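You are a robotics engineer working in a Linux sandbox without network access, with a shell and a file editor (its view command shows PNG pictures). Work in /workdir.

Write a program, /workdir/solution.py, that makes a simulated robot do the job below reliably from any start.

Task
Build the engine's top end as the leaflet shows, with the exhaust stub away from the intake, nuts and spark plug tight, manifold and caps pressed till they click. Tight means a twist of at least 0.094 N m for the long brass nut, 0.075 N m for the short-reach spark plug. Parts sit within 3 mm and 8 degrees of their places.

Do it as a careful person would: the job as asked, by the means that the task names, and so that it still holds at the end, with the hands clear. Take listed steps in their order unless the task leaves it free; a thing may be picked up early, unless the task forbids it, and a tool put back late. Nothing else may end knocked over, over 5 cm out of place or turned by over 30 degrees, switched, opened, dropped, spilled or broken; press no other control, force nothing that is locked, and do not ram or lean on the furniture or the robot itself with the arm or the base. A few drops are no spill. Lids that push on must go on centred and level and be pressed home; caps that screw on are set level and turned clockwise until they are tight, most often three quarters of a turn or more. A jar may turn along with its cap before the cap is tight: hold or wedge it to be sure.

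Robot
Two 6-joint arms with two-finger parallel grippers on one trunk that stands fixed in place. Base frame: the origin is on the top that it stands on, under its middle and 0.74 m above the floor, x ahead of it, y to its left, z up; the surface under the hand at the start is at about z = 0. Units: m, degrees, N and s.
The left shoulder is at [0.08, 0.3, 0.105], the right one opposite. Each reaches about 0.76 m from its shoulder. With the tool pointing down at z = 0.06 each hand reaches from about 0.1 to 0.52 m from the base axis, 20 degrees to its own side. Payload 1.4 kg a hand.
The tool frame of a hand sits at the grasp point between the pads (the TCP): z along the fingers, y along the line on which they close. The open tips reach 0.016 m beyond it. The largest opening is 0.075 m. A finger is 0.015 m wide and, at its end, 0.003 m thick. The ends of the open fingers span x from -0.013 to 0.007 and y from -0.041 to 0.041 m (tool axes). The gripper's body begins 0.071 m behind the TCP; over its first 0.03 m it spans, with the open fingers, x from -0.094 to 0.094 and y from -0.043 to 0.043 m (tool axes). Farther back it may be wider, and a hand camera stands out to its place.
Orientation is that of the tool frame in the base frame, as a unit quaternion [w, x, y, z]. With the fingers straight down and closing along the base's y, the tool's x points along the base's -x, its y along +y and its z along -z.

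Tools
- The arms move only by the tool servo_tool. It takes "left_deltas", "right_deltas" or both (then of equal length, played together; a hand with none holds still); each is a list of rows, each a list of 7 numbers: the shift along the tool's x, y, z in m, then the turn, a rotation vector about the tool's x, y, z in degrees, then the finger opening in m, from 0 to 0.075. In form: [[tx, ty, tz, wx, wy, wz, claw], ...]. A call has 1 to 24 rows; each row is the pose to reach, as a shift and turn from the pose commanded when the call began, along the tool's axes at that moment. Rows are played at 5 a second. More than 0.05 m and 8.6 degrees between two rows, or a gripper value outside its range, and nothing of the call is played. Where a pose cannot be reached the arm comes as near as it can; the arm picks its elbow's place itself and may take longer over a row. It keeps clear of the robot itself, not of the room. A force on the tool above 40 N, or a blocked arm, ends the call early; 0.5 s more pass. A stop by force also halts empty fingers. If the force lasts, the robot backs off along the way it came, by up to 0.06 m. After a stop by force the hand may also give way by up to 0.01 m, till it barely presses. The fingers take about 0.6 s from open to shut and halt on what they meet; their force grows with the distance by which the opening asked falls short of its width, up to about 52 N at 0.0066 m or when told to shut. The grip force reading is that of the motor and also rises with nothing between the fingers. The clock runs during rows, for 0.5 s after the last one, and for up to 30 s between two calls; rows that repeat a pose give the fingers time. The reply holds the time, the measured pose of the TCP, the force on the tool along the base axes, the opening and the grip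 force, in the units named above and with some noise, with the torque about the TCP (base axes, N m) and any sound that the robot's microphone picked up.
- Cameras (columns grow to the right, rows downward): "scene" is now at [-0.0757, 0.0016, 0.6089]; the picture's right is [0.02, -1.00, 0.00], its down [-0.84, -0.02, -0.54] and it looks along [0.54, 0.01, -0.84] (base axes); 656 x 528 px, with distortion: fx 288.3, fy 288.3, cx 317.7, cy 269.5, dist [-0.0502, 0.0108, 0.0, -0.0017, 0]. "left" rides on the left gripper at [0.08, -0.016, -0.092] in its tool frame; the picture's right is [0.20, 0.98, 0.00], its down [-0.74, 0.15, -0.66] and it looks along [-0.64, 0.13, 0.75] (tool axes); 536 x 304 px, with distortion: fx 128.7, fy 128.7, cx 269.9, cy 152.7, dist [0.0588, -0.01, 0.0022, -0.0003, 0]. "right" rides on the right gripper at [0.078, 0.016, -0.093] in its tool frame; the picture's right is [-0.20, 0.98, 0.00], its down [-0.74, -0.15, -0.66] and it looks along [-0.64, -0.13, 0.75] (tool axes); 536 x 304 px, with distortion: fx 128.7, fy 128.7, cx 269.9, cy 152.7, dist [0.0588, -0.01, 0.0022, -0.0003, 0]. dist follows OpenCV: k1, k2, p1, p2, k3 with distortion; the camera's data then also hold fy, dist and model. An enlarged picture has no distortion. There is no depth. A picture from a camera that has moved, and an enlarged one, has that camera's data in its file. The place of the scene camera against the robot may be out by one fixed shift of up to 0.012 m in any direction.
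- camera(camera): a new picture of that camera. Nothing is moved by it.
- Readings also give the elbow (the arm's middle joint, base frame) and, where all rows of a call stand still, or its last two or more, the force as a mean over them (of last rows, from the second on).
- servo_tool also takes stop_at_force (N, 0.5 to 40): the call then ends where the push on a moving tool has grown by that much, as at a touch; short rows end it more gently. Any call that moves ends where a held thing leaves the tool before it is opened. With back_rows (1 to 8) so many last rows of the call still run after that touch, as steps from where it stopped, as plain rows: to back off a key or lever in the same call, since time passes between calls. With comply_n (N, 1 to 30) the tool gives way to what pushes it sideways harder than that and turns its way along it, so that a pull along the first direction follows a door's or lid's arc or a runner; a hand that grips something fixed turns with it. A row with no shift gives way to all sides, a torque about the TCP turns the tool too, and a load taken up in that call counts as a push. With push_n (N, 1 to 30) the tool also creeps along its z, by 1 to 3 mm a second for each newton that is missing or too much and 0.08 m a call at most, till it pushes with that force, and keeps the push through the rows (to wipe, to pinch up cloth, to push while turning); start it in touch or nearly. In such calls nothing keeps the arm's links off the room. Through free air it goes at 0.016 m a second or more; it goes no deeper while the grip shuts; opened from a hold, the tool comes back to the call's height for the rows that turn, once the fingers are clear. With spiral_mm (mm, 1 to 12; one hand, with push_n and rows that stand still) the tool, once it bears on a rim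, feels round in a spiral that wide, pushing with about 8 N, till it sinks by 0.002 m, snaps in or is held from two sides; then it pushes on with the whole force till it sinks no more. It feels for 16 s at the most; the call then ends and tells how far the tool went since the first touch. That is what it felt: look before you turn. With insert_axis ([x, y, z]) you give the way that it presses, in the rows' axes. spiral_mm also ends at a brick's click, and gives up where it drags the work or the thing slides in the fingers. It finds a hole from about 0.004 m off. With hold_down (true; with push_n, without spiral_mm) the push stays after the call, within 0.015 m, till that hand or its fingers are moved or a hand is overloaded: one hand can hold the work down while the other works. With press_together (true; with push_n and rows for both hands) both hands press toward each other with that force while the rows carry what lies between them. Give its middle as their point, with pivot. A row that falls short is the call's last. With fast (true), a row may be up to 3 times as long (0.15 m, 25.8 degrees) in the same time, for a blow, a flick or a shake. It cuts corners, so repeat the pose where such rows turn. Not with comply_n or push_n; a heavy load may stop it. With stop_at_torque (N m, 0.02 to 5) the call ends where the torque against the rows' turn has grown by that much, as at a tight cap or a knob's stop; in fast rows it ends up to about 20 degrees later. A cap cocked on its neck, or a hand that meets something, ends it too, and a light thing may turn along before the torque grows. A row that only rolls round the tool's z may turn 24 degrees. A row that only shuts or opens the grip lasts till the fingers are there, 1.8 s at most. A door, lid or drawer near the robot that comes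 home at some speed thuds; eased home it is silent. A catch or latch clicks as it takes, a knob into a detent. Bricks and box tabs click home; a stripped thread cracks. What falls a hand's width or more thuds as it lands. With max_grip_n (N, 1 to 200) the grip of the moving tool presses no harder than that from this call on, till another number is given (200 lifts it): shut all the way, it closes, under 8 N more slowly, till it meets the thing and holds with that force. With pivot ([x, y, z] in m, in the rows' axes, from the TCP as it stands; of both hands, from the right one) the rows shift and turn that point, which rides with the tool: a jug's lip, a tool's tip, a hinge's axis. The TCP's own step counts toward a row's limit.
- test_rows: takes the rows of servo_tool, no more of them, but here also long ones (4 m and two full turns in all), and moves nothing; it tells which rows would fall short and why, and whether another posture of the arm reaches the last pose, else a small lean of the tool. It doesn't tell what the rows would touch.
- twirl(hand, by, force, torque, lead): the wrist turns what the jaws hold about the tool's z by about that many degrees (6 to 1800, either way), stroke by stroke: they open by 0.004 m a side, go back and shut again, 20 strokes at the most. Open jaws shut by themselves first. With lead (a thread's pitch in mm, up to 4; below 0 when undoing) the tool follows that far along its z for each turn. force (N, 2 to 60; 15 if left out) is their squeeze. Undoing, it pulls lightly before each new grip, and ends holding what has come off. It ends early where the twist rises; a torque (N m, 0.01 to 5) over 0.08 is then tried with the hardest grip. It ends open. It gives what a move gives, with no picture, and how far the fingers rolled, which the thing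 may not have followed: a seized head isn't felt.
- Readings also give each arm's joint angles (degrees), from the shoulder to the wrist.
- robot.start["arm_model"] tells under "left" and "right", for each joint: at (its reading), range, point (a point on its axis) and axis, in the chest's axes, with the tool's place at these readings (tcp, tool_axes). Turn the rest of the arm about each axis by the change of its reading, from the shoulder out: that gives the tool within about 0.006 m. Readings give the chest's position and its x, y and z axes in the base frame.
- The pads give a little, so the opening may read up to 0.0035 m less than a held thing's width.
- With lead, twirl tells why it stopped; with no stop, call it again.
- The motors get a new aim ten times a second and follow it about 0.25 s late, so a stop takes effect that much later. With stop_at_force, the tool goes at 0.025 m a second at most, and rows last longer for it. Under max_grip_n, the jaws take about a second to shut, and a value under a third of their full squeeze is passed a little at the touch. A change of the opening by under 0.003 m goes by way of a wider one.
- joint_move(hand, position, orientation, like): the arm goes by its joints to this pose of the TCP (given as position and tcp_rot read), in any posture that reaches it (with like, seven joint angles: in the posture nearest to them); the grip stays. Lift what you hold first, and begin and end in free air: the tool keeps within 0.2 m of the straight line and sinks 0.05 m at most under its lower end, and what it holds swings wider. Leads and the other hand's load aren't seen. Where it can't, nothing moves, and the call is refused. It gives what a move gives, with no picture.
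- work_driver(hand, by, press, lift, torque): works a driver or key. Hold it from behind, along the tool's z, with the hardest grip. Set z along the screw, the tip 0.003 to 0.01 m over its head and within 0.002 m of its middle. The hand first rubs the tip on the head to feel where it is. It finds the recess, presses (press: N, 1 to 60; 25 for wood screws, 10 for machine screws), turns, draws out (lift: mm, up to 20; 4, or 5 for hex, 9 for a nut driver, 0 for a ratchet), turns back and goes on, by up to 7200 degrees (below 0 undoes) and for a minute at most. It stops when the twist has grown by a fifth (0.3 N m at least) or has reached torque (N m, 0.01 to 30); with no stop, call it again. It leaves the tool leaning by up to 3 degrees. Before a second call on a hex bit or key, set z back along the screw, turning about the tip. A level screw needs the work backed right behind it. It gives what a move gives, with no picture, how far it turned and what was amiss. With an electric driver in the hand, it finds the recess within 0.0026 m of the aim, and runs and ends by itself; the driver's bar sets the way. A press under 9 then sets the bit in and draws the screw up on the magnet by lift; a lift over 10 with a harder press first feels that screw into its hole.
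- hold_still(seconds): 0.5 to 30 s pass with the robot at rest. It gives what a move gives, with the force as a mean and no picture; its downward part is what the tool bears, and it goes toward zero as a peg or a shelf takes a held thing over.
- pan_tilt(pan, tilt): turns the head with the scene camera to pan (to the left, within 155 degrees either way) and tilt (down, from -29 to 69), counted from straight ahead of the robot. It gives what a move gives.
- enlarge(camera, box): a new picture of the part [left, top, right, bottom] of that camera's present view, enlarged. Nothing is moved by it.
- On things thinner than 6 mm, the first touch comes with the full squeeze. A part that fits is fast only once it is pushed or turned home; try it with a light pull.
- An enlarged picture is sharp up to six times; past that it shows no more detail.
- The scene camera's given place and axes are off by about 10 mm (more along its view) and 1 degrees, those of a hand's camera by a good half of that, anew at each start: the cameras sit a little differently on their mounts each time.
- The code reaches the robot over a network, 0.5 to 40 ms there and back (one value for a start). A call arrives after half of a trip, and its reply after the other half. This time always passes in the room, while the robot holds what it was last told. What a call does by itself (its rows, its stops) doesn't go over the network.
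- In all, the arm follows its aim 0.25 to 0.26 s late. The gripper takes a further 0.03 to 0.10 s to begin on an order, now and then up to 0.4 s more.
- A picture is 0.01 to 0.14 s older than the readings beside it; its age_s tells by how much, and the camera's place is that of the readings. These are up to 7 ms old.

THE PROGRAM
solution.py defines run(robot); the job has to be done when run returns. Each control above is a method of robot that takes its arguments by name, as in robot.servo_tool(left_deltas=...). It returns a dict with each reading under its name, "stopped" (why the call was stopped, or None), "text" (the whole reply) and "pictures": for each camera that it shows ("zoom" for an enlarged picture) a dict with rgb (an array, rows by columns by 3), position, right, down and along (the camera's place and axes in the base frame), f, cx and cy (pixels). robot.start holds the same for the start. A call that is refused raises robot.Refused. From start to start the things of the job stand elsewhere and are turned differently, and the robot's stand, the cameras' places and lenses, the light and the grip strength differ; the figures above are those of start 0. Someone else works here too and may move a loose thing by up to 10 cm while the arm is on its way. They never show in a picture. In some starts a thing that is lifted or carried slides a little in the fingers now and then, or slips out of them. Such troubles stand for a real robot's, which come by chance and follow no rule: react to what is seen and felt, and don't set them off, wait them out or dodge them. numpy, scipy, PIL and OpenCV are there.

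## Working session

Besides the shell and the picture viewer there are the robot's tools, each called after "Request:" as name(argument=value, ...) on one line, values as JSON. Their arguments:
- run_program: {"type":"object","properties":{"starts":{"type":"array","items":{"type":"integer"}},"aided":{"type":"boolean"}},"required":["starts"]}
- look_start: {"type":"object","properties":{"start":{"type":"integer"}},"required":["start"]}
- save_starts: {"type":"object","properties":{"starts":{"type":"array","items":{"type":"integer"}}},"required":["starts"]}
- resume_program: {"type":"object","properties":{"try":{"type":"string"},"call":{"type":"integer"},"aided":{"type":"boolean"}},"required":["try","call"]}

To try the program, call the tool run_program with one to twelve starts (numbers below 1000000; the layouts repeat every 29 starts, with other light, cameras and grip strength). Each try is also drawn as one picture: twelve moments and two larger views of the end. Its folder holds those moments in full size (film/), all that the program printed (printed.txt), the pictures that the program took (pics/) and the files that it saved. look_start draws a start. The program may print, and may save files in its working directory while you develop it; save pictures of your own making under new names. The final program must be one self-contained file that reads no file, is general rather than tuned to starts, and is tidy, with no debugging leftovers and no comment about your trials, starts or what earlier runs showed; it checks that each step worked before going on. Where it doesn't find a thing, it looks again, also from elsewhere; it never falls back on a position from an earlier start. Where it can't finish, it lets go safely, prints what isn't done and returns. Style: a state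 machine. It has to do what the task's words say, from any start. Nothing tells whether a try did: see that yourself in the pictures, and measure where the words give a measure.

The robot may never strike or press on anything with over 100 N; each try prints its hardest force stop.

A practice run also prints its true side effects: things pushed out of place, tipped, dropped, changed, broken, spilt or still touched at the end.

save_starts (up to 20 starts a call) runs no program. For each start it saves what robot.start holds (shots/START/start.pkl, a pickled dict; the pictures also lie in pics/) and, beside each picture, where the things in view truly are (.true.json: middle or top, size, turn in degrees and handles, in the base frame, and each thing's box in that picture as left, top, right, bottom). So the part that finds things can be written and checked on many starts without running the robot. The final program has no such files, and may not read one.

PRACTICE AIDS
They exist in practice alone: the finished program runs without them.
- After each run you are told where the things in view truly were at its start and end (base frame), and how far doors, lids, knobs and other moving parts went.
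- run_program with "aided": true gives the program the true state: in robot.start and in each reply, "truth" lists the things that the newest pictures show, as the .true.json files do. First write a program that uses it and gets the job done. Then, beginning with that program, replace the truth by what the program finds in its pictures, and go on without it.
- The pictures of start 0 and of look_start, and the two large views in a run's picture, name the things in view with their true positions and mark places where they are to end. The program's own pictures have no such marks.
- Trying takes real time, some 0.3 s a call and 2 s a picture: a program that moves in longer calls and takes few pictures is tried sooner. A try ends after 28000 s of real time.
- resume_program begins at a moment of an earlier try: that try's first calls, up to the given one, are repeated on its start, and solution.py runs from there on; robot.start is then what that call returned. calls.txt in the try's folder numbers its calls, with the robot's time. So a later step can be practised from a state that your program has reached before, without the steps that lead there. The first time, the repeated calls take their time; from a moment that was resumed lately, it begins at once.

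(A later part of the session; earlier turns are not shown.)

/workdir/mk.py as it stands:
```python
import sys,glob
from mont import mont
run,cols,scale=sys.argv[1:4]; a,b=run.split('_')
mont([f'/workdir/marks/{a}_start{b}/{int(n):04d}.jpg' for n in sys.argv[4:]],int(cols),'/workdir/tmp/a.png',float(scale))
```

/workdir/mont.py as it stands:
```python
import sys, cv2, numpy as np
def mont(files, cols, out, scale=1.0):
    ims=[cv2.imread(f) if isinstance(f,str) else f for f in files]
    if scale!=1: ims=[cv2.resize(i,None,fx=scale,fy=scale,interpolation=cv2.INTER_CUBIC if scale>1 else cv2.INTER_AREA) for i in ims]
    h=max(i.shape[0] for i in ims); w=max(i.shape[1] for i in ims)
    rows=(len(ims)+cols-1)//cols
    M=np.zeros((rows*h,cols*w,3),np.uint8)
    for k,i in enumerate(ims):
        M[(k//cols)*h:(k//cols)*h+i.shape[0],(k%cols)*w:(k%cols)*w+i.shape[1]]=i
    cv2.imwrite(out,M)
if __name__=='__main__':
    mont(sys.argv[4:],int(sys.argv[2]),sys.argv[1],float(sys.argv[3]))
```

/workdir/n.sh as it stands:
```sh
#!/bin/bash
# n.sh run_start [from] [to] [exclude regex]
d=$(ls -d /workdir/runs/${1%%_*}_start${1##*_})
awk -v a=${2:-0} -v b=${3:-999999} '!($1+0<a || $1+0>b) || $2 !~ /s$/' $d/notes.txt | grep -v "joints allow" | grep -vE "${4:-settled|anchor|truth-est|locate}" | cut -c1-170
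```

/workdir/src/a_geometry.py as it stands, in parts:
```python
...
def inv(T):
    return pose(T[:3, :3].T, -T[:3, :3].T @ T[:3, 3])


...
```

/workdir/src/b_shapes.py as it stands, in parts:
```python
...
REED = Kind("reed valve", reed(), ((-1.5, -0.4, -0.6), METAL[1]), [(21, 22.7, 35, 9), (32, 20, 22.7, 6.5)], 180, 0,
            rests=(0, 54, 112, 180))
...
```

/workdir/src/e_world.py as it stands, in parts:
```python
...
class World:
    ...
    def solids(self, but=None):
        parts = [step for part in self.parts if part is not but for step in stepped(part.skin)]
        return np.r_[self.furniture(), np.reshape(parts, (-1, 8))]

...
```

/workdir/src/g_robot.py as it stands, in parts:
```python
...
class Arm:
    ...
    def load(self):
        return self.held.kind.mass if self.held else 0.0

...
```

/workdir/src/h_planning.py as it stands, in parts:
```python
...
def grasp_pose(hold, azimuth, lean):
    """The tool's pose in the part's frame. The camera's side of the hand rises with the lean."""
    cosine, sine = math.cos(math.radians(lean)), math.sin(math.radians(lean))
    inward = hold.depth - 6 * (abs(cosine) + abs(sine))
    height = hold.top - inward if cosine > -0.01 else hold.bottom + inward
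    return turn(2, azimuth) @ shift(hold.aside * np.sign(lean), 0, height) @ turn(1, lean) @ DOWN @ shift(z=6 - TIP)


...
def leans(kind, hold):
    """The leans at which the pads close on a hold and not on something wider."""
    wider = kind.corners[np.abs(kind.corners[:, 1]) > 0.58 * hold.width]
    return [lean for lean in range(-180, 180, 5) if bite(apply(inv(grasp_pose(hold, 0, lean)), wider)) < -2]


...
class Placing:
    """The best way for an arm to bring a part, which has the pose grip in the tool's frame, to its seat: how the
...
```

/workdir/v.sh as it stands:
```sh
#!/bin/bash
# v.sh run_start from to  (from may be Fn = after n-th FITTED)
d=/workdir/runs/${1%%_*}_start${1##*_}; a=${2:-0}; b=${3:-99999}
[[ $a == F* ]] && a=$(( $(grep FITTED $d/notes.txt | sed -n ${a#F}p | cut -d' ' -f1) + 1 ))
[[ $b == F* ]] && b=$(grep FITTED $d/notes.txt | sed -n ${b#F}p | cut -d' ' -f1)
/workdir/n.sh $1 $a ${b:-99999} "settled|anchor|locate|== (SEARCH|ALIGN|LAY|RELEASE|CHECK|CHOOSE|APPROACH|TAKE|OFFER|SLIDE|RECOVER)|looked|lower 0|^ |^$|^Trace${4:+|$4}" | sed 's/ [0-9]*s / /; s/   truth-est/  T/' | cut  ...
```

```bash
cd /workdir && python3 - <<'E'
import json, glob
for s in range(20):
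    seen = {}
    for f in glob.glob('shots/%d/pics/*.true.json' % s):
        d = json.load(open(f)); d = d if isinstance(d, list) else d.get('things', d)
        for t in d:
            if t['name'].startswith(('reed',)): seen[t['name']] = t
    for t in seen.values(): print(s, t['centre'], t['yaw'], t['tilt'], t['foot_top_z'])
E
./v.sh 017_14 F16 738 | head -20;  ./v.sh 017_6 F16 F17;  ./v.sh 017_7 F16 F17
```

```text
0 [0.305, -0.263, 0.027] 134.0 0 [0.009, 0.044]
1 [0.4, -0.125, 0.018] -4.0 0 [0.0, 0.035]
2 [0.098, 0.099, 0.018] 89.0 0 [0.0, 0.035]
3 [0.23, -0.053, 0.011] -179.0 54 [-0.012, 0.035]
4 [0.034, -0.131, 0.011] -34.0 54 [-0.012, 0.035]
5 [0.482, 0.004, 0.018] -22.0 0 [0.0, 0.035]
6 [0.514, -0.316, 0.018] 86.0 0 [0.0, 0.035]
7 [0.222, -0.352, 0.018] -112.0 0 [0.0, 0.035]
8 [0.268, -0.486, 0.018] -77.0 0 [0.0, 0.035]
9 [0.364, -0.224, 0.027] -161.0 0 [0.009, 0.044]
10 [0.266, -0.078, 0.018] -99.0 180 [0.0, 0.035]
11 [0.37, -0.059, 0.026] 36.0 0 [0.008, 0.043]
12 [0.071, -0.096, 0.018] 14.0 0 [0.0, 0.035]
13 [0.439, -0.197, 0.018] -154.0 0 [0.0, 0.035]
14 [0.412, -0.112, 0.018] -79.0 0 [0.0, 0.035]
16 [0.113, -0.175, 0.018] -137.0 0 [0.0, 0.035]
17 [0.342, -0.194, 0.027] -51.0 0 [0.009, 0.044]
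18 [0.459, -0.091, 0.018] -87.0 0 [0.0, 0.035]
19 [0.435, -0.151, 0.018] -64.0 0 [0.0, 0.035]
707 refind reed valve 0.75 [-0.25 -0.89 -0.23] z -0.29 tilt 0.21 unrest 0.29
707   T [0.23 1.19 1.05] z [0.00 35.0] tilt 0 yaw -79.00
707 plan 0.45 right 0 spare 14 shallow 0 slide 0 lift -25.7 bite 5.5 tips 35.4 False [151.5 -168.0 17.2] None
709 refind reed valve 0.72 [0.52 1.12 -0.24] z -0.52 tilt 0.09 unrest 0.52
709   T [-0.31 0.06 1.30] z [0.00 35.0] tilt 0 yaw -79.00
709 plan 0.37 right 0 spare 14 shallow 0 slide 0 lift -25.5 bite 5.5 tips 32.3 False [152.1 -166.9 17.0] None
711 refind reed valve 0.71 [0.22 -0.85 0.07] z -0.44 tilt 0.17 unrest 0.44
711   T [-0.53 0.91 1.23] z [0.00 35.0] tilt 0 yaw -79.00
711 plan 0.62 right 5 spare 14 shallow 0 slide 0 lift -25.5 bite 5.4 tips 34.1 False [152.3 -167.7 17.1] None
713 refind reed valve 0.78 [-0.37 0.88 0.07] z -0.37 tilt 0.07 unrest 0.37
713   T [-0.15 0.02 1.17] z [0.00 35.0] tilt 0 yaw -79.00
713 plan 0.47 right 0 spare 14 shallow 0 slide 0 lift -25.6 bite 5.5 tips 40.0 False [151.9 -166.9 17.1] None
719 closed 19.90 [-0.20 -1.13 -2.68 -0.25 -0.26 0.06]
721 placing 0.25 0.00 0 (0, 0)
728 inspect 0.60 [0.56 0.00 0.64] [-0.19 -0.53 0.46 1.44 -0.56 -64.7]
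728   T [-0.67 0.44 0.54] z [87.0 122.0] tilt 0 yaw 164.00
728 placing inf 0.00 0.00 (0, 0)
728 == SET_DOWN reed valve
734 plan 0.18 left -5 spare 14 shallow 0 slide 0 lift -27.2 bite 5.7 tips 40.0 False [-133.6 -42.9 19.2] None
737 refind reed valve 0.64 [-11.6 -8.68 -8.99] z -1.61 tilt 55.82 unrest 1.61
748 refind reed valve 0.72 [1.36 0.06 -0.35] z -0.39 tilt 0.17 unrest 0.39
748   T [-1.47 0.43 0.90] z [0.00 35.0] tilt 0 yaw 86.00
748 plan 0.45 right 5 spare 14 shallow 0 slide 0 lift -25.6 bite 5.4 tips 27.2 False [205.3 -270.8 17.1] None
750 refind reed valve 0.73 [-0.46 -0.12 -0.18] z -0.62 tilt 0.29 unrest 0.62
750   T [-1.01 0.54 1.08] z [0.00 35.0] tilt 0 yaw 86.00
750 plan 0.84 right 0 spare 14 shallow 0 slide 0 lift -25.4 bite 5.5 tips 23.3 False [204.9 -270.9 16.9] None
753 refind reed valve 0.74 [-0.79 0.58 -0.03] z -0.60 tilt 0.13 unrest 0.60
753   T [-0.23 -0.05 1.11] z [0.00 35.0] tilt 0 yaw 86.00
753 plan 0.42 right 0 spare 14 shallow 0 slide 0 lift -25.4 bite 5.5 tips 21.4 False [204.1 -270.3 16.9] None
755 refind reed valve 0.67 [0.57 0.28 0.06] z -0.56 tilt 0.14 unrest 0.56
755   T [-0.80 -0.33 1.05] z [0.00 35.0] tilt 0 yaw 86.00
755 plan 0.68 right -5 spare 14 shallow 0 slide 0 lift -25.4 bite 5.7 tips 28.5 False [204.6 -270.0 17.0] None
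762 closed 19.20 [-0.66 -0.01 2.89 0.03 0.27 0.36]
764 placing 0.31 0.00 0 (0, 0)
769 inspect 0.62 [0.61 0.00 0.64] [-1.21 0.36 0.31 -8.40 -1.30 -108.8]
769   T [-0.21 1.37 0.99] z [85.0 120.0] tilt 0 yaw 23.00
769 placing inf 0.00 0.00 (0, 0)
769 == SET_DOWN reed valve
776 plan 0.25 right 0 spare 14 shallow 0 slide 0 lift -25.3 bite 5.5 tips 40.0 False [-135.9 46.6 17.4] None
778 refind reed valve 0.80 [-0.24 0.71 -0.40] z -0.49 tilt 0.22 unrest 0.49
778   T [-0.24 0.16 1.00] z [0.00 35.0] tilt 0 yaw 145.00
778 plan 0.23 right 0 spare 14 shallow 0 slide 0 lift -25.5 bite 5.5 tips 40.0 False [-136.1 47.3 17.0] None
780 refind reed valve 0.79 [-0.49 0.17 0.04] z -0.46 tilt 0.12 unrest 0.46
780   T [0.25 -0.01 0.97] z [0.00 35.0] tilt 0 yaw 145.00
780 plan 0.18 right 0 spare 14 shallow 0 slide 0 lift -25.5 bite 5.5 tips 40.0 False [-136.6 47.4 17.1] None
785 closed 19.20 [-0.48 -0.21 0.78 0.13 -0.25 0.15]
787 placing 0.13 0.00 0 (0, 0)
795 inspect 0.66 [0.65 0.00 0.67] [-0.48 0.19 -0.12 1.85 -2.10 -106.8]
795   T [-1.00 0.63 1.10] z [89.0 125.0] tilt 1 yaw 23.00
795 placing inf 0.00 0.00 (0, 0)
795 == SET_DOWN reed valve
802 plan 0.48 right 5 spare 14 shallow 0 slide 0 lift -25.2 bite 5.4 tips 40.0 False [-136.3 44.7 17.7] None
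804 refind reed valve 0.77 [-0.38 0.48 -0.68] z -0.45 tilt 0.06 unrest 0.45
804   T [0.32 0.21 0.97] z [0.00 35.0] tilt 0 yaw 143.00
804 plan 0.34 right 5 spare 14 shallow 0 slide 0 lift -25.5 bite 5.4 tips 40.0 False [-136.7 45.2 17.1] None
808 closed 19.20 [-0.33 0.35 0.43 0.12 -0.05 0.14]
810 placing 0.11 180.00 0 (0, 0)
818 inspect 0.67 [0.62 0.00 0.74] [0.08 0.18 -0.04 13.7 -1.20 -136.8]
818   T [-0.50 0.68 0.92] z [89.0 125.0] tilt 1 yaw -54.00
818 placing inf 0.00 0.00 (0, 0)
818 == SET_DOWN reed valve
825 plan 1.16 right 0 spare 14 shallow 0 slide 0 lift -26.0 bite 5.5 tips 40.0 False [-136.8 43.6 18.2] None
827 refind reed valve 0.79 [0.73 0.50 -1.15] z -0.50 tilt 0.19 unrest 0.50
827   T [-0.25 0.28 1.00] z [0.00 35.0] tilt 0 yaw 44.00
827 plan 0.44 right 0 spare 14 shallow 0 slide 0 lift -25.5 bite 5.5 tips 40.0 False [-136.1 44.1 17.0] None
829 refind reed valve 0.78 [-0.11 -0.07 -0.06] z -0.54 tilt 0.24 unrest 0.54
829   T [-0.14 0.35 1.06] z [0.00 35.0] tilt 0 yaw 44.00
829 plan 1.19 right -25 spare 14 shallow 0 slide 0 lift -25.4 bite 5.9 tips 40.0 False [-136.2 44.1 17.0] None
834 closed 20.30 [0.41 -0.21 0.17 0.08 -0.06 -0.06]
836 placing 0.63 180.00 0 (0, 0)
843 inspect 0.57 [0.57 0.00 0.51] [-0.68 0.10 -0.57 0.86 0.01 2.55]
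843   T [-0.58 0.01 0.44] z [89.0 124.0] tilt 0 yaw 86.00
843 placing 0.76 180.00 0 (0, 0)
846 == ENTER reed valve
847 peck [1.81 0.33 17.8 0.15 -0.20 -0.08] sunk 2.17
848 stir [1.63 -0.37 14.6 -0.23 -0.28 -0.86] sunk 5.42
853 lower 2 [-1.27 -0.66 8.93 0.86 -0.46 -0.11]
856 lower 4 [-0.76 -0.88 7.70 1.21 -0.58 -0.48]
856 released [-0.76 -0.88 7.70 1.21 -0.58 -0.48]
861 check reed valve 0.61 [0.62 0.00 0.60] [0.41 -0.24 0.51 -0.42 -0.85 -0.40] home 0.61
861   T [-0.46 0.56 0.51] z [60.0 95.0] tilt 0 yaw 90.00
861 FITTED reed valve
861 plan 0.38 right 0 spare 14 shallow 0 slide 0 lift -22.0 bite 5.5 tips 40.0 False [117.5 14.8 17.0] None
TimeoutError: dev limit
760 refind reed valve 0.73 [-0.98 1.42 -0.24] z -0.31 tilt 0.18 unrest 0.31
760   T [1.24 -0.51 0.59] z [0.00 35.0] tilt 0 yaw -112.00
760 plan 1.01 right 20 spare 14 shallow 0 slide 0 lift -25.6 bite 5.3 tips 40.0 False [-89.1 -456.0 17.2] None
763 closed 20.50 [-0.33 -0.00 0.26 -0.17 -0.17 0.08]
765 placing 0.65 180.00 0 (0, 0)
770 inspect 0.62 [0.60 0.00 0.65] [-0.89 0.02 0.32 -3.87 -0.10 8.78]
770   T [-0.16 1.05 0.32] z [88.0 124.0] tilt 1 yaw -99.00
770 placing 0.66 180.00 0 (0, 0)
772 == ENTER reed valve
773 peck [-1.16 -0.71 14.9 -0.31 0.08 -0.11] sunk 5.09
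775 released [-0.37 -0.20 -0.33 -0.06 -0.16 -0.04]
780 check reed valve 0.68 [0.69 0.00 0.69] [-0.02 0.02 0.55 -0.25 -0.69 -0.18] home 0.68
780   T [0.09 0.49 0.26] z [60.0 95.0] tilt 0 yaw -91.00
780 FITTED reed valve
780 plan 0.80 right -20 spare 14 shallow 0 slide 0 lift -22.0 bite 7.0 tips 40.0 False [142.9 -300.0 17.0] None
TimeoutError: dev limit
```

```bash
cd /workdir && cat > dev/t.py <<'E'
exec(open('/workdir/dev/o.py').read())
b = load('017_6', 748, 'TAKE'); S = b.world.solids(but=b.part)
for arm in b.rig.arms:
    for hold in REED.holds:
      for lean in range(-60, 61, 10):
        if lean in leans(REED, hold):
            ps = [Placing(arm, b.step, inv(grasp_pose(hold, az, lean)), hold.width, S) for az in range(0, 180, 15)]
            print(arm.hand[0], hold.width, '%3d' % lean, ' '.join('%4.1f' % min(p.cost, 99) if p.cost < 1e9 else '   -' for p in ps))
E
python3 dev/t.py; python3 mk.py 017_6 3 0.35 748 778 804
```

```text
l 21 -60  3.5    -    -    -    -    -    -    -    -    -    -    -
l 21 -50  2.9    -    -    -    -    -    -    -    -    -    -    -
l 21 -40  5.7    -    -    -    -    -    -    -    -    -    -    -
l 21 -30  5.6    -    -    -    -    -    -    -    -    -    -    -
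l 21 -20    -    -    -    -    -    -    -    -    -    -    -    -
l 21 -10    -    -    -    -    -    -    -    -    -    -    -    -
l 21   0    -    -    -    -    -    -    -    -    -    -    -    -
l 21  10    -    -    -    -    -    -    -    -    -    -    -    -
l 21  20  5.1    -    -    -    -    -    -    -    -    -    -    -
l 21  30  1.6    -    -    -    -    -    -    -    -    -    -    -
l 21  40  1.9    -    -    -    -    -    -    -    -    -    -    -
l 21  50  2.7  3.8    -    -    -    -    -    -    -    -    -    -
l 32 -60  9.3    -    -    -    -    -    -    -    -    -    -    -
l 32 -50 25.7    -    -    -    -    -    -    -    -    -    -    -
l 32 -40 30.4    -    -    -    -    -    -    -    -    -    -    -
l 32 -30    -    -    -    -    -    -    -    -    -    -    -    -
l 32 -20    -    -    -    -    -    -    -    -    -    -    -    -
l 32 -10    -    -    -    -    -    -    -    -    -    -    -    -
l 32   0    -    -    -    -    -    -    -    -    -    -    -    -
l 32  10    -    -    -    -    -    -    -    -    -    -    -    -
l 32  20    -    -    -    -    -    -    -    -    -    -    -    -
l 32  30 24.6    -    -    -    -    -    -    -    -    -    -    -
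l 32  40  6.4  6.2    -    -    -    -    -    -    -    -    -    -
l 32  50  6.2  6.4    -    -    -    -    -    -    -    -    -    -
l 32  60  7.4  7.7    -    -    -    -    -    -    -    -    -    -
r 21 -60  3.2  3.1  3.1  3.1  3.2  3.3  3.4  3.6    -    -    -    -
r 21 -50  2.7  2.2  2.1  2.1  2.2  2.3  2.4  2.5  3.6    -    -    -
r 21 -40  5.4  1.4  1.3  1.4  1.4  1.5  1.6  1.7  1.7    -    -    -
r 21 -30  5.2  1.0  1.6  1.4  0.8  0.8  0.9  1.0  1.1  2.8    -    -
r 21 -20  4.7  4.7    - 41.4 28.7 27.5  3.9 27.7 28.4 41.5    -    -
r 21 -10  4.4    -    -    -    -    -    -    -  4.0  4.5  5.2  5.0
r 21   0  4.1    -    -    -    -    -    -    -  0.4  0.1  1.1  3.6
r 21  10  5.5    -    -    -    -    -    -    -  7.3  0.2  0.2  1.5
r 21  20    -    -    -    -    -    -  0.7  0.6  0.5  0.5  1.4    -
r 21  30    -    -    -    -    -    -  1.1  1.0  1.0  1.2    -    -
r 21  40    -    -    -    -    -    -  1.7  1.6  1.6    -    -    -
r 21  50    -    -    -    -    -    -  2.5  2.4  2.4    -    - 24.4
r 32 -60  9.0  6.6  6.5  6.6  6.6  6.8  6.9  7.0    -    -    -    -
r 32 -50 24.9  5.6  5.6  5.6  5.7  5.8  5.9  6.0  6.3    -    -    -
r 32 -40 30.6  5.3  4.8  4.8  4.9  5.0  5.0  5.1  5.2    -    -    -
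r 32 -30    - 14.1 34.2 19.4  4.8  4.3  4.4  4.5  5.1 20.1    -    -
r 32 -20    -    -    -    -    -    -  5.6    -    -    -    -    -
r 32 -10    -    -    -    -    -    -    -    - 24.7 25.1    -    -
r 32   0    -    -    -    -    -    -    -    -  3.9  3.6  4.8 36.7
r 32  10    -    -    -    -    -    -    -    - 30.3  3.7  3.7  5.0
r 32  20    -    -    -    -    -    -  4.1  4.1  4.0  4.0  4.1    -
r 32  30    -    -    -    -    -    -  4.6  4.5  4.4  4.4    -    -
r 32  40    -    -    -    -    -    -  5.2  5.1  5.1  6.3    -    -
r 32  50    -    -    -    -    -    -  6.0  5.9  5.8    -    -    -
r 32  60    -    -    -    -    -    -  7.2  7.1  7.5    -    -    -
```

View /workdir/tmp/a.png

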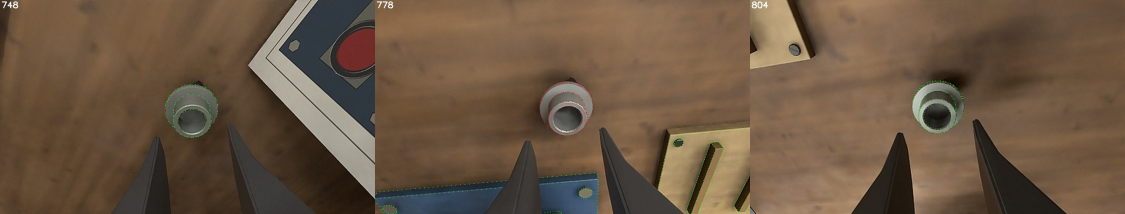

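```bash
cd /workdir && ./v.sh 017_14 F9 F10 "refind|placing"; echo; ./v.sh 017_6 F2 F3 "refind|placing"; echo; ./v.sh 017_6 350 364; echo; ./v.sh 017_15 F1 F2 "refind|placing|found"| head -50
```

```text
333   T [1.27 -0.56 -0.55] z [17.0 20.0] tilt 0 yaw -89.00
333 plan 2.83 left -15 spare 14 shallow 0 slide 1 lift -6.1 bite 4.3 tips 4.8 False [34.7 296.8 19.8] None
336   T [0.41 -0.49 0.37] z [17.0 20.0] tilt 0 yaw -89.00
336 plan 3.63 left 15 spare 14 shallow 0 slide 0 lift -4.7 bite 3.9 tips 3.7 False [35.6 296.7 18.9] None
342 closed 13.40 [-0.15 0.16 -0.48 0.27 -0.11 -0.11]
349 inspect 0.37 [0.00 0.25 0.30] [1.26 -0.62 -0.38 0.21 0.31 0.06]
349   T [-1.35 -0.19 0.08] z [183.0 195.0] tilt 29 yaw 171.00
352 == ENTER washer
353 peck [0.10 -0.80 10.2 -0.12 -0.51 0.17] sunk 1.76
354 stir [-1.36 -1.63 10.3 -0.31 -0.79 0.08] sunk 1.66
358 inspect 0.35 [0.00 0.19 0.30] [0.35 -0.09 -0.39 0.14 1.49 0.04]
358   T [-2.00 -0.33 0.03] z [184.0 196.0] tilt 29 yaw 170.00
361 == ENTER washer
362 peck [1.23 -0.66 9.88 -0.18 -0.64 -0.09] sunk 2.12
363 stir [2.58 -0.40 8.24 -0.48 -0.58 0.24] sunk 3.76
367 inspect 0.41 [0.00 0.29 0.40] [-1.62 0.40 1.58 0.18 11.4 0.02]
367   T [-0.20 -0.18 1.84] z [183.0 194.0] tilt 27 yaw 171.00
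367 == SET_DOWN washer
373 plan 2.93 left 15 spare 14 shallow 0 slide 0 lift -1.4 bite 3.9 tips 40.0 True [121.5 240.5 4.58] None
375   T [-0.16 -0.28 0.73] z [0.00 3.00] tilt 0 yaw -13.00
375 plan 3.25 left -15 spare 14 shallow 0 slide 0 lift 1.9 bite 2.0 tips 40.0 True [121.0 245.5 1.57] None
381 closed 13.40 [-3.54 0.51 -0.66 0.09 1.11 0.24]
388 inspect 0.53 [0.00 0.25 0.52] [-1.29 0.15 -1.62 0.84 2.41 -0.22]
388   T [-0.14 -1.04 -0.74] z [190.0 194.0] tilt 5 yaw -79.00
390 == ENTER washer
391 peck [-0.62 0.38 7.34 0.32 0.19 -0.01] sunk 4.66
395 inspect 0.57 [0.00 0.28 0.56] [-0.27 0.07 0.24 0.66 -0.82 -0.19]
395   T [-0.33 0.10 0.02] z [187.0 192.0] tilt 5 yaw -79.00
398 == ENTER washer
399 peck [0.15 -0.43 12.1 -0.41 -0.20 -0.14] sunk -0.12
400 stir [0.47 0.50 4.57 0.71 0.05 -0.14] sunk 7.43
401 released [0.36 0.96 2.38 0.57 -0.01 -0.12]
406 check washer 0.62 [0.62 0.26 0.65] [0.34 -0.38 0.82 -1.62 -1.78 0.13] home 0.62
406   T [-0.52 0.64 -0.02] z [166.0 169.0] tilt 0 yaw -80.00
406 FITTED washer
406 plan 2.00 left -20 spare 14 shallow 0 slide 0 lift -6.0 bite 7.0 tips 40.0 False [-139.1 -54.8 9.00] None

158   T [-0.07 -0.70 -0.00] z [17.0 18.0] tilt 0 yaw -89.00
158 plan 4.24 left -40 spare 14 shallow 0 slide 0 lift 2.3 bite 1.8 tips 32.3 True [-23.4 180.1 18.1] None
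164 closed 57.00 [-4.35 2.76 -1.28 0.74 1.32 0.71]
173 inspect 0.64 [0.62 0.28 0.62] [-1.54 -0.56 1.15 -0.58 -0.16 0.95]
173   T [-0.41 0.53 -0.64] z [183.0 185.0] tilt 1 yaw -91.00
176 == ENTER base gasket
177 peck [0.91 0.56 87.3 0.16 -0.05 0.09] sunk 6.74
182 lower 1 [0.42 -0.30 73.2 0.26 0.53 -0.22]
191 lower 2 [-1.35 -1.34 14.0 -0.15 0.40 -0.37]
194 lower 4 [-0.05 -0.38 14.2 -0.43 0.66 -0.36]
194 released [-0.05 -0.38 14.2 -0.43 0.66 -0.36]
199 check base gasket 0.63 [0.70 0.69 0.57] [1.60 -0.81 14.4 -1.17 0.49 -0.52] home 0.49
199   T [0.07 0.24 0.18] z [97.0 100.0] tilt 1 yaw -90.00
199 == REGRIP base gasket
202 SETBACK the fingers missed the part
207 check base gasket 0.66 [0.71 0.70 0.56] [-0.26 -0.28 0.16 -0.67 0.10 -1.23] home 0.66
207   T [-0.06 0.72 0.43] z [84.0 85.0] tilt 0 yaw -91.00
207 FITTED base gasket
207 plan 2.30 right -25 spare 14 shallow 0 slide 0 lift -35.9 bite 10.6 tips 40.0 False [150.4 -130.7 28.1] None
TimeoutError: dev limit

353 check washer 0.62 [0.67 0.24 0.61] [0.47 -0.12 0.56 -1.22 -3.68 0.06] home 0.62
353   T [0.43 0.57 -0.02] z [166.0 169.0] tilt 0 yaw -41.00
353 FITTED washer
353 plan 4.73 left -20 spare 14 shallow 0 slide 1 lift 2.0 bite 1.1 tips 4.5 True [18.1 269.1 10.5] None
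355 refind washer 0.39 [1.55 -0.26 -0.14] z 8.86 tilt 0.04 unrest 0.14
355   T [-1.94 -0.39 0.67] z [9.00 12.0] tilt 0 yaw -89.00
355 plan 6.15 left -20 spare 14 shallow 0 slide 1 lift 2.1 bite 1.0 tips 2.6 True [19.6 268.9 10.4] None
360 closed 0.00 [-3.39 0.25 1.50 0.05 0.52 0.02]
360 SETBACK the fingers missed the part
362 == SURVEY washer
TimeoutError: dev limit

83   T [-0.21 0.25 0.83] z [0.00 19.0] tilt 0 yaw -39.00
83 plan 1.33 right 20 spare 14 shallow 0 slide 0 lift -7.7 bite 5.2 tips 40.0 False [108.5 -281.1 9.39] None
87 closed 8.10 [-0.70 -0.19 -0.87 0.14 -0.27 -0.10]
95 inspect 0.56 [0.00 0.51 0.57] [-0.26 0.51 -0.78 -0.07 2.31 -0.02]
95   T [-0.69 0.42 0.22] z [184.0 203.0] tilt 0 yaw -168.00
97 == ENTER dowel
98 peck [0.09 -0.94 97.6 0.10 -0.46 0.01] sunk 0.93
99 stir [1.10 -2.76 97.0 0.27 -0.29 0.03] sunk 1.51
103 inspect 0.55 [0.00 0.57 0.55] [-0.02 0.13 -0.06 -0.14 -0.42 -0.04]
103   T [-0.33 1.02 -0.14] z [186.0 205.0] tilt 2 yaw -168.00
106 == ENTER dowel
107 peck [-0.61 0.75 98.2 0.41 -0.02 -0.24] sunk 0.26
108 stir [-0.33 -0.15 98.2 0.81 -0.61 0.10] sunk 0.29
112 inspect 0.57 [0.00 0.43 0.60] [-0.52 -0.27 -0.28 0.54 -1.64 0.19]
112   T [0.06 1.02 -0.25] z [187.0 206.0] tilt 1 yaw -167.00
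115 == ENTER dowel
116 peck [-0.72 1.83 98.7 0.63 0.09 0.24] sunk -0.21
117 stir [3.62 2.90 97.3 1.03 -0.66 -0.01] sunk 1.23
121 inspect 0.50 [0.00 0.43 0.55] [1.11 0.22 0.28 -0.30 3.08 -0.12]
121   T [-1.28 0.81 -0.06] z [188.0 207.0] tilt 0 yaw -166.00
124 == ENTER dowel
125 peck [1.35 0.03 98.4 0.18 -0.47 -0.11] sunk 0.06
126 stir [2.54 0.63 98.0 0.87 -1.08 -0.11] sunk 0.46
130 inspect 0.51 [0.00 0.44 0.55] [0.06 0.12 -0.10 -0.24 0.13 -0.08]
130   T [-1.49 0.83 -0.32] z [187.0 206.0] tilt 3 yaw -166.00
133 == ENTER dowel
134 peck [0.34 0.08 99.0 0.49 -0.66 -0.07] sunk -0.51
135 stir [0.00 3.54 96.9 1.21 -0.61 0.40] sunk 1.56
139 inspect 0.54 [0.00 0.53 0.50] [-0.21 0.01 0.02 -0.13 -0.64 -0.04]
139   T [-0.58 0.65 -0.42] z [187.0 207.0] tilt 3 yaw -164.00
142 == ENTER dowel
143 peck [0.31 0.75 98.7 0.11 0.14 0.24] sunk -0.17
144 stir [0.71 -2.64 97.5 0.16 0.25 0.01] sunk 0.99
148 inspect 0.52 [0.00 0.54 0.51] [0.43 -0.01 0.29 -0.00 1.69 -0.02]
148   T [-0.74 1.18 -0.94] z [190.0 209.0] tilt 3 yaw -164.00
150 == ENTER dowel
151 peck [0.55 -0.44 98.2 0.06 -0.16 -0.02] sunk 0.26
152 stir [3.48 -1.91 98.1 0.54 -0.81 -0.27] sunk 0.44
156 inspect 0.52 [0.00 0.57 0.52] [-0.31 0.04 -0.35 0.05 -1.64 0.01]
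156   T [-0.54 1.00 -1.13] z [188.0 207.0] tilt 4 yaw -163.00
159 == ENTER dowel
160 peck [-0.86 -0.19 98.8 0.08 0.30 0.02] sunk -0.29
161 stir [2.48 -2.49 98.2 0.33 -0.15 -0.12] sunk 0.31
162 == SET_DOWN dowel
169 plan 1.34 right 20 spare 14 shallow 0 slide 0 lift -7.6 bite 5.2 tips 40.0 False [-193.0 75.0 9.92] None
171   T [-0.22 0.41 0.80] z [0.00 19.0] tilt 0 yaw 49.00
171 plan 1.32 right 20 spare 14 shallow 0 slide 0 lift -7.8 bite 5.2 tips 40.0 False [-192.3 74.9 9.46] None
175 closed 7.70 [-0.29 -0.15 -0.45 0.17 -0.01 0.01]
184 inspect 0.52 [0.00 0.42 0.58] [1.00 0.07 0.73 0.27 -0.05 0.10]
184   T [-0.42 0.66 0.06] z [183.0 203.0] tilt 0 yaw 110.00
```

```bash
cd /workdir && ./v.sh 017_15 184 F2 "refind|placing|found|ENTER"; python3 mk.py 017_15 3 0.42 $(ls marks/017_start15/*.jpg | sed 's/.*\///; s/.jpg//; s/^0*//' | awk '$1>=119 && $1<=121'); cat > dev/es.py <<'E'
import glob, sys, re, collections
res = collections.defaultdict(list)
for f in sorted(sum((glob.glob('/workdir/runs/%s_start*/notes.txt' % r) for r in sys.argv[1:]), [])):
    seq = ''; hand = ''
    for l in open(f):
        w = l.split()
        if len(w) < 3: continue
        if w[2] == 'plan': hand = w[4][0] + w[5]
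        if w[2] == 'peck': seq += 'p'
        if w[2] == 'stir': seq = seq[:-1] + 's'
        if w[2] == 'FITTED': res[' '.join(w[3:])].append(hand + ':' + seq if len(seq) > 1 else seq); seq = ''
for k, v in res.items(): print(k, ' '.join(v))
E
python3 dev/es.py 015 017
```

```text
184 inspect 0.52 [0.00 0.42 0.58] [1.00 0.07 0.73 0.27 -0.05 0.10]
184   T [-0.42 0.66 0.06] z [183.0 203.0] tilt 0 yaw 110.00
188 peck [-0.73 0.37 98.0 0.28 -0.03 0.03] sunk 0.55
189 stir [0.67 -1.03 97.9 0.37 -0.09 -0.10] sunk 0.62
193 inspect 0.54 [0.00 0.49 0.60] [0.11 0.05 -0.13 0.36 0.33 0.14]
193   T [-0.61 -0.21 0.03] z [190.0 209.0] tilt 1 yaw 110.00
197 peck [1.28 0.31 97.9 0.80 -0.51 -0.01] sunk 0.63
198 stir [3.65 1.34 97.7 0.94 -1.22 -0.17] sunk 0.82
202 inspect 0.56 [0.00 0.52 0.62] [0.12 -0.03 -0.20 0.32 -0.01 0.11]
202   T [-0.15 -0.15 -0.10] z [186.0 205.0] tilt 1 yaw 110.00
206 peck [-0.57 0.20 97.9 0.42 -0.67 -0.15] sunk 0.62
207 stir [1.06 2.05 98.3 0.74 -1.08 -0.09] sunk 0.22
211 inspect 0.53 [0.00 0.37 0.59] [-0.09 -0.02 -0.10 0.36 -0.18 0.13]
211   T [-0.88 0.01 -0.31] z [186.0 206.0] tilt 1 yaw 110.00
213 peck [-0.15 0.28 98.5 0.68 -0.77 -0.23] sunk -0.04
214 stir [0.65 1.59 98.0 0.96 -1.46 0.05] sunk 0.54
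218 inspect 0.52 [0.00 0.30 0.62] [0.03 0.01 0.04 -0.03 0.10 -0.01]
218   T [-0.51 0.27 -0.29] z [187.0 207.0] tilt 2 yaw 111.00
222 peck [0.40 0.01 98.2 0.42 -0.85 0.06] sunk 0.30
223 stir [1.66 0.48 98.4 0.79 -1.00 0.21] sunk 0.11
227 inspect 0.53 [0.00 0.31 0.59] [0.05 -0.00 -0.04 -0.00 -0.02 -0.01]
227   T [-0.36 -0.04 -0.31] z [187.0 207.0] tilt 2 yaw 110.00
229 peck [0.10 -0.08 98.4 0.04 -0.69 -0.20] sunk 0.15
230 stir [1.82 1.21 98.0 0.80 -1.18 0.10] sunk 0.50
234 inspect 0.53 [0.00 0.26 0.60] [-0.01 -0.02 -0.06 -0.06 -0.26 -0.03]
234   T [-0.90 0.77 -0.59] z [188.0 207.0] tilt 2 yaw 111.00
238 peck [0.29 -0.11 98.5 0.31 -0.60 -0.12] sunk 0.03
239 stir [0.07 3.94 97.5 1.38 -0.82 0.28] sunk 1.02
243 inspect 0.52 [0.00 0.28 0.60] [-0.00 -0.01 0.02 -0.14 -0.06 -0.04]
243   T [-0.53 0.77 -0.13] z [188.0 207.0] tilt 1 yaw 111.00
246 peck [-0.69 -0.76 97.6 0.22 -0.47 0.22] sunk 0.94
247 stir [-0.27 -2.64 93.6 0.15 0.28 0.17] sunk 4.94
254 released [-0.93 -1.82 0.29 0.04 0.12 -0.14]
259 check dowel 0.35 [0.28 0.13 0.55] [0.29 -0.03 2.44 -0.19 -0.08 0.46] home 0.28
259   T [-0.81 0.04 -2.18] z [79.0 98.0] tilt 0 yaw 111.00
259 FITTED dowel
259 plan 4.13 left -40 spare 14 shallow 0 slide -1 lift -1.3 bite 3.2 tips 18.5 True [-29.8 178.3 18.3] None
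dowel p s p p r285:ss s p p r330:sss s p p s p r25:ss p r20:sp r20:ssssssssssssssss r25:sp l15:ss p r25:sp r-40:ssssssp s p s
base gasket p p l180:sp p p p p s p p p p
cylinder p p p l180:psp p p p p p p p p
head gasket p p p p s p p p p s p
head p l0:sp p p p r-20:sp p l-25:sp s
washer s l270:psp p p l-15:pppp l-10:pp p l10:sp p l-10:spps s l-15:ssps l-25:ssp l20:sp l-20:sspp s p p s s p l-20:pp p l-45:ssss s s p p
nut p p l-20:sp p p l-20:sp p p r-20:sp r-20:ssp p p p p p p r-25:sp p p r-40:sp r-45:sp p
spark plug p p p p p
suppressor cap     
reed valve p s s s s p
manifold     
red cap  
```

View /workdir/tmp/a.png

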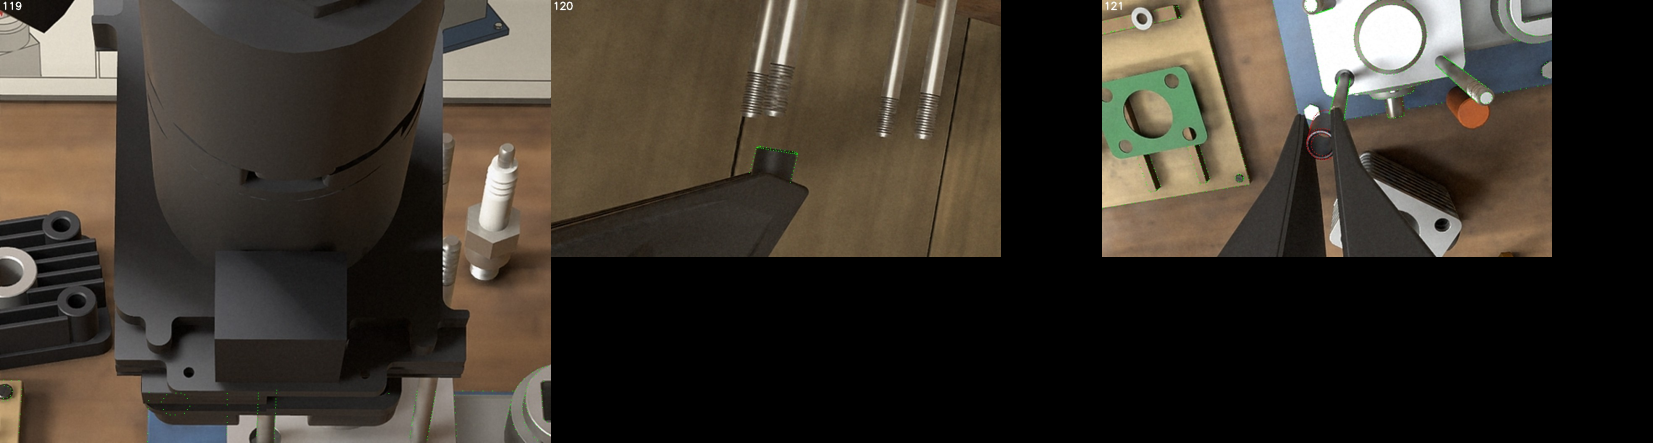

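```bash
cd /workdir && cat ed.py && cat src/i_surveying.py | sed -n 60,153p && sed -n 70,158p src/d_kinematics.py
```

```text
import glob
def path(p): return glob.glob('/workdir/src/'+p+'*.py')[0] if len(p)==1 else '/workdir/'+p
def sub(p,*pairs):
    p=path(p); s=open(p).read()
    for a,b in pairs:
        assert s.count(a)==1,(p,a,s.count(a)); s=s.replace(a,b)
    open(p,'w').write(s)
def cut(p,start,end,new):
    p=path(p); s=open(p).read(); assert s.count(start)==1,(start,s.count(start))
    a=s.index(start); b=len(s) if end is None else s.index(end,a+1)
    open(p,'w').write(s[:a]+new+s[b:])
    note("leaflet", score, gap(np.eye(4), T))  #D
    mark(view, apply(T, edges[0]))  #D
    if score < FAINT:
        raise Setback("the leaflet isn't in view")
    rig.world.leaflet = shift(*T[:2, 3]) @ turn(2, yaw_of(T))


def scene_tiles(rig):
    """Overlapping enlargements of all of the table that the arms reach."""
    lens, f = rig.lenses["scene"], 1050
    size = np.array([lens.width, lens.height]) * lens.f / f
    tiles = []
    far, near = (rig.scene_pixel(apply(rig.world.base, (x, 0, 0)))[1] for x in (700, -70))
    for v in np.linspace(far + size[1] / 2, near - size[1] / 2, 3):
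        for u in np.linspace(-1, 1, 4) * (min(0.95 * lens.f, lens.width / 2) - size[0] / 2) + lens.centre[0]:
            tiles.append(rig.scene((u, v), f))
    return tiles


def facing(arm, point, back, height, lean, roll=0.0):
    """The tool's pose on the arm's side of a point, leaning toward it."""
    x, y, _ = point - apply(arm.world.base, foot(arm.hand))
    return (shift(*point) @ turn(2, math.degrees(math.atan2(y, x))) @ shift(-back, 0, height)
            @ turn(1, -lean) @ turn(2, roll) @ DOWN)


def find_arm(arm):
    """Learns an arm's errors by looking at the engine from two sides."""
    for learn, posture in ((locate, (60, 245, 28, 0)), (anchor, (130, 165, 20, 50 * SIDE[arm.hand]))):
        arm.travel(arm.told(facing(arm, np.zeros(3), *posture)), claw=60)
        if not learn(arm.world, arm.look((0, -15, 80), 250), arm.camera_pose):
            raise Setback("the hand's camera doesn't show the engine")
    arm.park()


def open_ground(world):
    """A test for spots at which a loose part may be, with a margin."""
    solids, ground = world.furniture(), np.array([solid(apply(world.base, GROUND))])
    solids = solids[(solids[:, 7] > 30) & (np.hypot(*solids[:, :2].T) > 100)]
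    return lambda spots, margin: (beside(solids, spots).min(0) > -margin) & (beside(ground, spots)[0] < 30 + margin)


def table_spots(world):
    """Spots all over the table, at the height of a small part."""
    spots = np.r_[apply(world.base, GROUND), np.array(HOLDERS)[:, :3]]
    solids = world.solids()
    spots[:, 2] = floor_under(solids, spots, 4) + 4
    return spots[spots[:, 2] < 23]


def in_sight(view, spots, bodies, farthest=math.inf):
    """Which of the spots show well in a picture."""
    local, back = apply(inv(view.T), spots), view.eye - spots
    seen = (view.shows(view.pixels(local), 0.06 * view.height) & (unit(local)[:, 2] > 0.65)
            & (np.linalg.norm(back, axis=1) < farthest) & (unit(back)[:, 2] > 0.5))
    if seen.any():
        seen[seen] = ~hidden(spots[seen], view.eye, bodies + view.near)
    return seen


def vantages(rig, spots, farthest=340):
    """Arms and readings at which the hand's camera sees some of the spots, and which; those that see most come first."""
    world = rig.world
    solids, bodies, found = world.solids(), world.bodies() + rig.stands(), []
    for arm, swing, reach, roll in itertools.product(rig.arms, range(-125, 126, 25), (190, 320, 450), (0, -55, 55, -110, 110)):
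        x, y, _ = apply(world.base, foot(arm.hand) + reach * turn(2, swing)[:3, 0])
        q = arm.reading(facing(arm, np.array([x, y, 0]), 0, 125, 8, roll))
        if leeway(q) > 2 and room(arm, q, solids, 20) > 16:
            lens, tool = copy.copy(rig.lenses[arm.hand]), arm.frames(q)[-1]
            lens.T, lens.near = tool @ arm.mount, [(fingers(0), tool)]
            worth = 1.6 - np.linalg.norm(spots - lens.eye, axis=1) / farthest
            if worth @ in_sight(lens, spots, [], farthest) > 0.7 * max((each[0] for each in found), default=0):
                seen = in_sight(lens, spots, bodies, farthest)
                found.append((worth @ seen, arm, q, seen))
    return [each[1:] for each in sorted(found, key=lambda each: -each[0]) if each[0] > 0]


def look_out(rig, spots):
    """Takes a hand's camera to where it shows many of the spots. Gives its pictures and which spots are dealt with."""
    for arm, q, seen in vantages(rig, spots)[:4]:
        try:
            arm.other.park()
            arm.travel(q, claw=0)
        except Setback:
            continue
        wanted, views = spots[seen], []
        while len(wanted):
            ways = unit(wanted - arm.camera_pose()[:3, 3])
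            middle = (ways @ ways.T > 0.93).sum(1).argmax()
            views.append(arm.look(wanted[middle], 300))
            anchor(rig.world, views[-1], arm.camera_pose)
            wanted = wanted[~in_sight(views[-1], wanted, []) & (ways @ ways[middle] < 0.99)]
        return views, seen
    return [], np.ones(len(spots), bool)

    It holds the bench's shift and turn, the scene camera's error and, for each arm, the joints' offsets, their
    sag under load, their play and the errors of the tool's frame and of the arm's stand."""

    FIRST = {"left": 10, "right": 40}
    PLAY = np.array([0.06, 0.06, 0.08, 0.08, 0.08, 0.1])
    BACKLASH = np.array([0.135, 0.05, 0, 0.02, 0.06, 0.04])
    TRUEST = np.array([0.0, 26, -15, 80, 0, 0])

    def __init__(self, x=0.0, y=0.0):
        mean = np.r_[np.zeros(7), 0.07, 0.08, 0.28, 0.8, 0.3, np.zeros(6), 0.8, 0, -2.1, 0, 0, 0, 3.3, 0, -2.7, 0, -0.96, 0]
        arm = np.diag(np.r_[0.45, 0.25, 0.3, 2.6, 1.8, 2.2, 0.01, 0.02, 0.04, 0.15, 0.3, 0.3, self.PLAY,
                            [0.8] * 3, [0.2] * 3, [1.0] * 3, [0.2] * 3])
        for j in range(6):
            bent = self.TRUEST + arm[:6, j]
            arm[24:27, j] = (chain("left", self.TRUEST)[-1] - chain("left", bent)[-1])[:3, 3]
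        self.x = np.r_[x, y, np.zeros(8), mean, mean]
        self.P = np.diag(np.r_[30, 30, 0.3, 3, 10, 10, 15, 1.2, 1.2, 1.2, np.zeros(60)] ** 2)
        self.P[10:40, 10:40] = self.P[40:, 40:] = arm @ arm.T
        self._ends = None, {}
        self._lag = {hand: np.zeros(6) for hand in SIDE}

    def bench(self):
        """The bench's pose in the robot's base frame."""
        return shift(*self.x[:3]) @ turn(2, self.x[3])

    def head(self, read):
        """The scene camera's pose in the base frame."""
        return read @ nudged(np.eye(4), self.x[4:10])

    def _arm(self, hand):
        if self._ends[0] is not self.x:
            self._ends = self.x, {}
        if hand not in self._ends[1]:
            offset, sag, play, tool, stand = self.x[self.FIRST[hand]:][:30].reshape(5, 6)
            stand = inv(self.bench()) @ about(np.eye(4), foot(hand) * (0, 1, 0))(stand)
            self._ends[1][hand] = stand, offset + play + self._lag[hand], sag, nudged(np.eye(4), tool)
        return self._ends[1][hand]

    def frames(self, hand, q, load=0.0):
        """The links and the tool in the bench's frame at these readings."""
        stand, offset, sag, tool = self._arm(hand)
        frames = stand @ chain(hand, q + offset + sag * burden(chain(hand, q), load))
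        frames[-1] = frames[-1] @ tool
        return frames

    def reading(self, hand, T, load=0.0):
        """The joint readings at which the tool has a pose on the bench, or None out of reach."""
        stand, offset, sag, tool = self._arm(hand)
        q = joints(hand, inv(stand) @ T @ inv(tool))
        if leeway(q) < -3:
            return None
        return q - offset - sag * burden(chain(hand, q - offset), load)

    def moved(self, hand, path):
        """Follows the backlash along a path of readings, and forgets the play of joints that have moved."""
        steps = np.diff(path, axis=0)
        for step in steps:
            self._lag[hand] = np.clip(self._lag[hand] - step, -self.BACKLASH, self.BACKLASH)
        at = self.FIRST[hand] + 12 + np.arange(6)
        kept = np.ones(len(self.x))
        kept[at] = np.exp(-np.abs(steps).sum(0) / 8)
        self.x, self.P = self.x * kept, self.P * np.outer(kept, kept)
        self.P[at, at] += (1 - kept[at] ** 2) * self.PLAY ** 2

    def slopes(self, camera):
        """How the pose that camera() gives changes with the filter's state."""
        now, x, columns = camera(), self.x, []
        for step in 0.01 * np.eye(len(x)):
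            self.x = x + step
            columns.append(gap(now, camera()) / 0.01)
        self.x = x
        return np.array(columns).T

    def spread(self, J):
        return J @ self.P @ J.T + np.diag(np.tile([0.02] * 3 + [0.002] * 3, len(J) // 6) ** 2)

    def assume(self, camera, T):
        """Takes the likeliest state in which the camera has that pose, without becoming any surer."""
        for _ in range(2):
            J = self.slopes(camera)
            self.x = self.x + self.P @ J.T @ np.linalg.solve(self.spread(J), gap(camera(), T))

    def learn(self, J, fit):
        spread, information = self.spread(J), fit.information / 4
        self.x = self.x + self.P @ J.T @ np.linalg.solve(spread, fit.x)
        gain = self.P @ J.T @ np.linalg.solve(np.eye(len(J)) + information @ spread, information)
        self.P = self.P - gain @ J @ self.P
        self.P = (self.P + self.P.T) / 2
```

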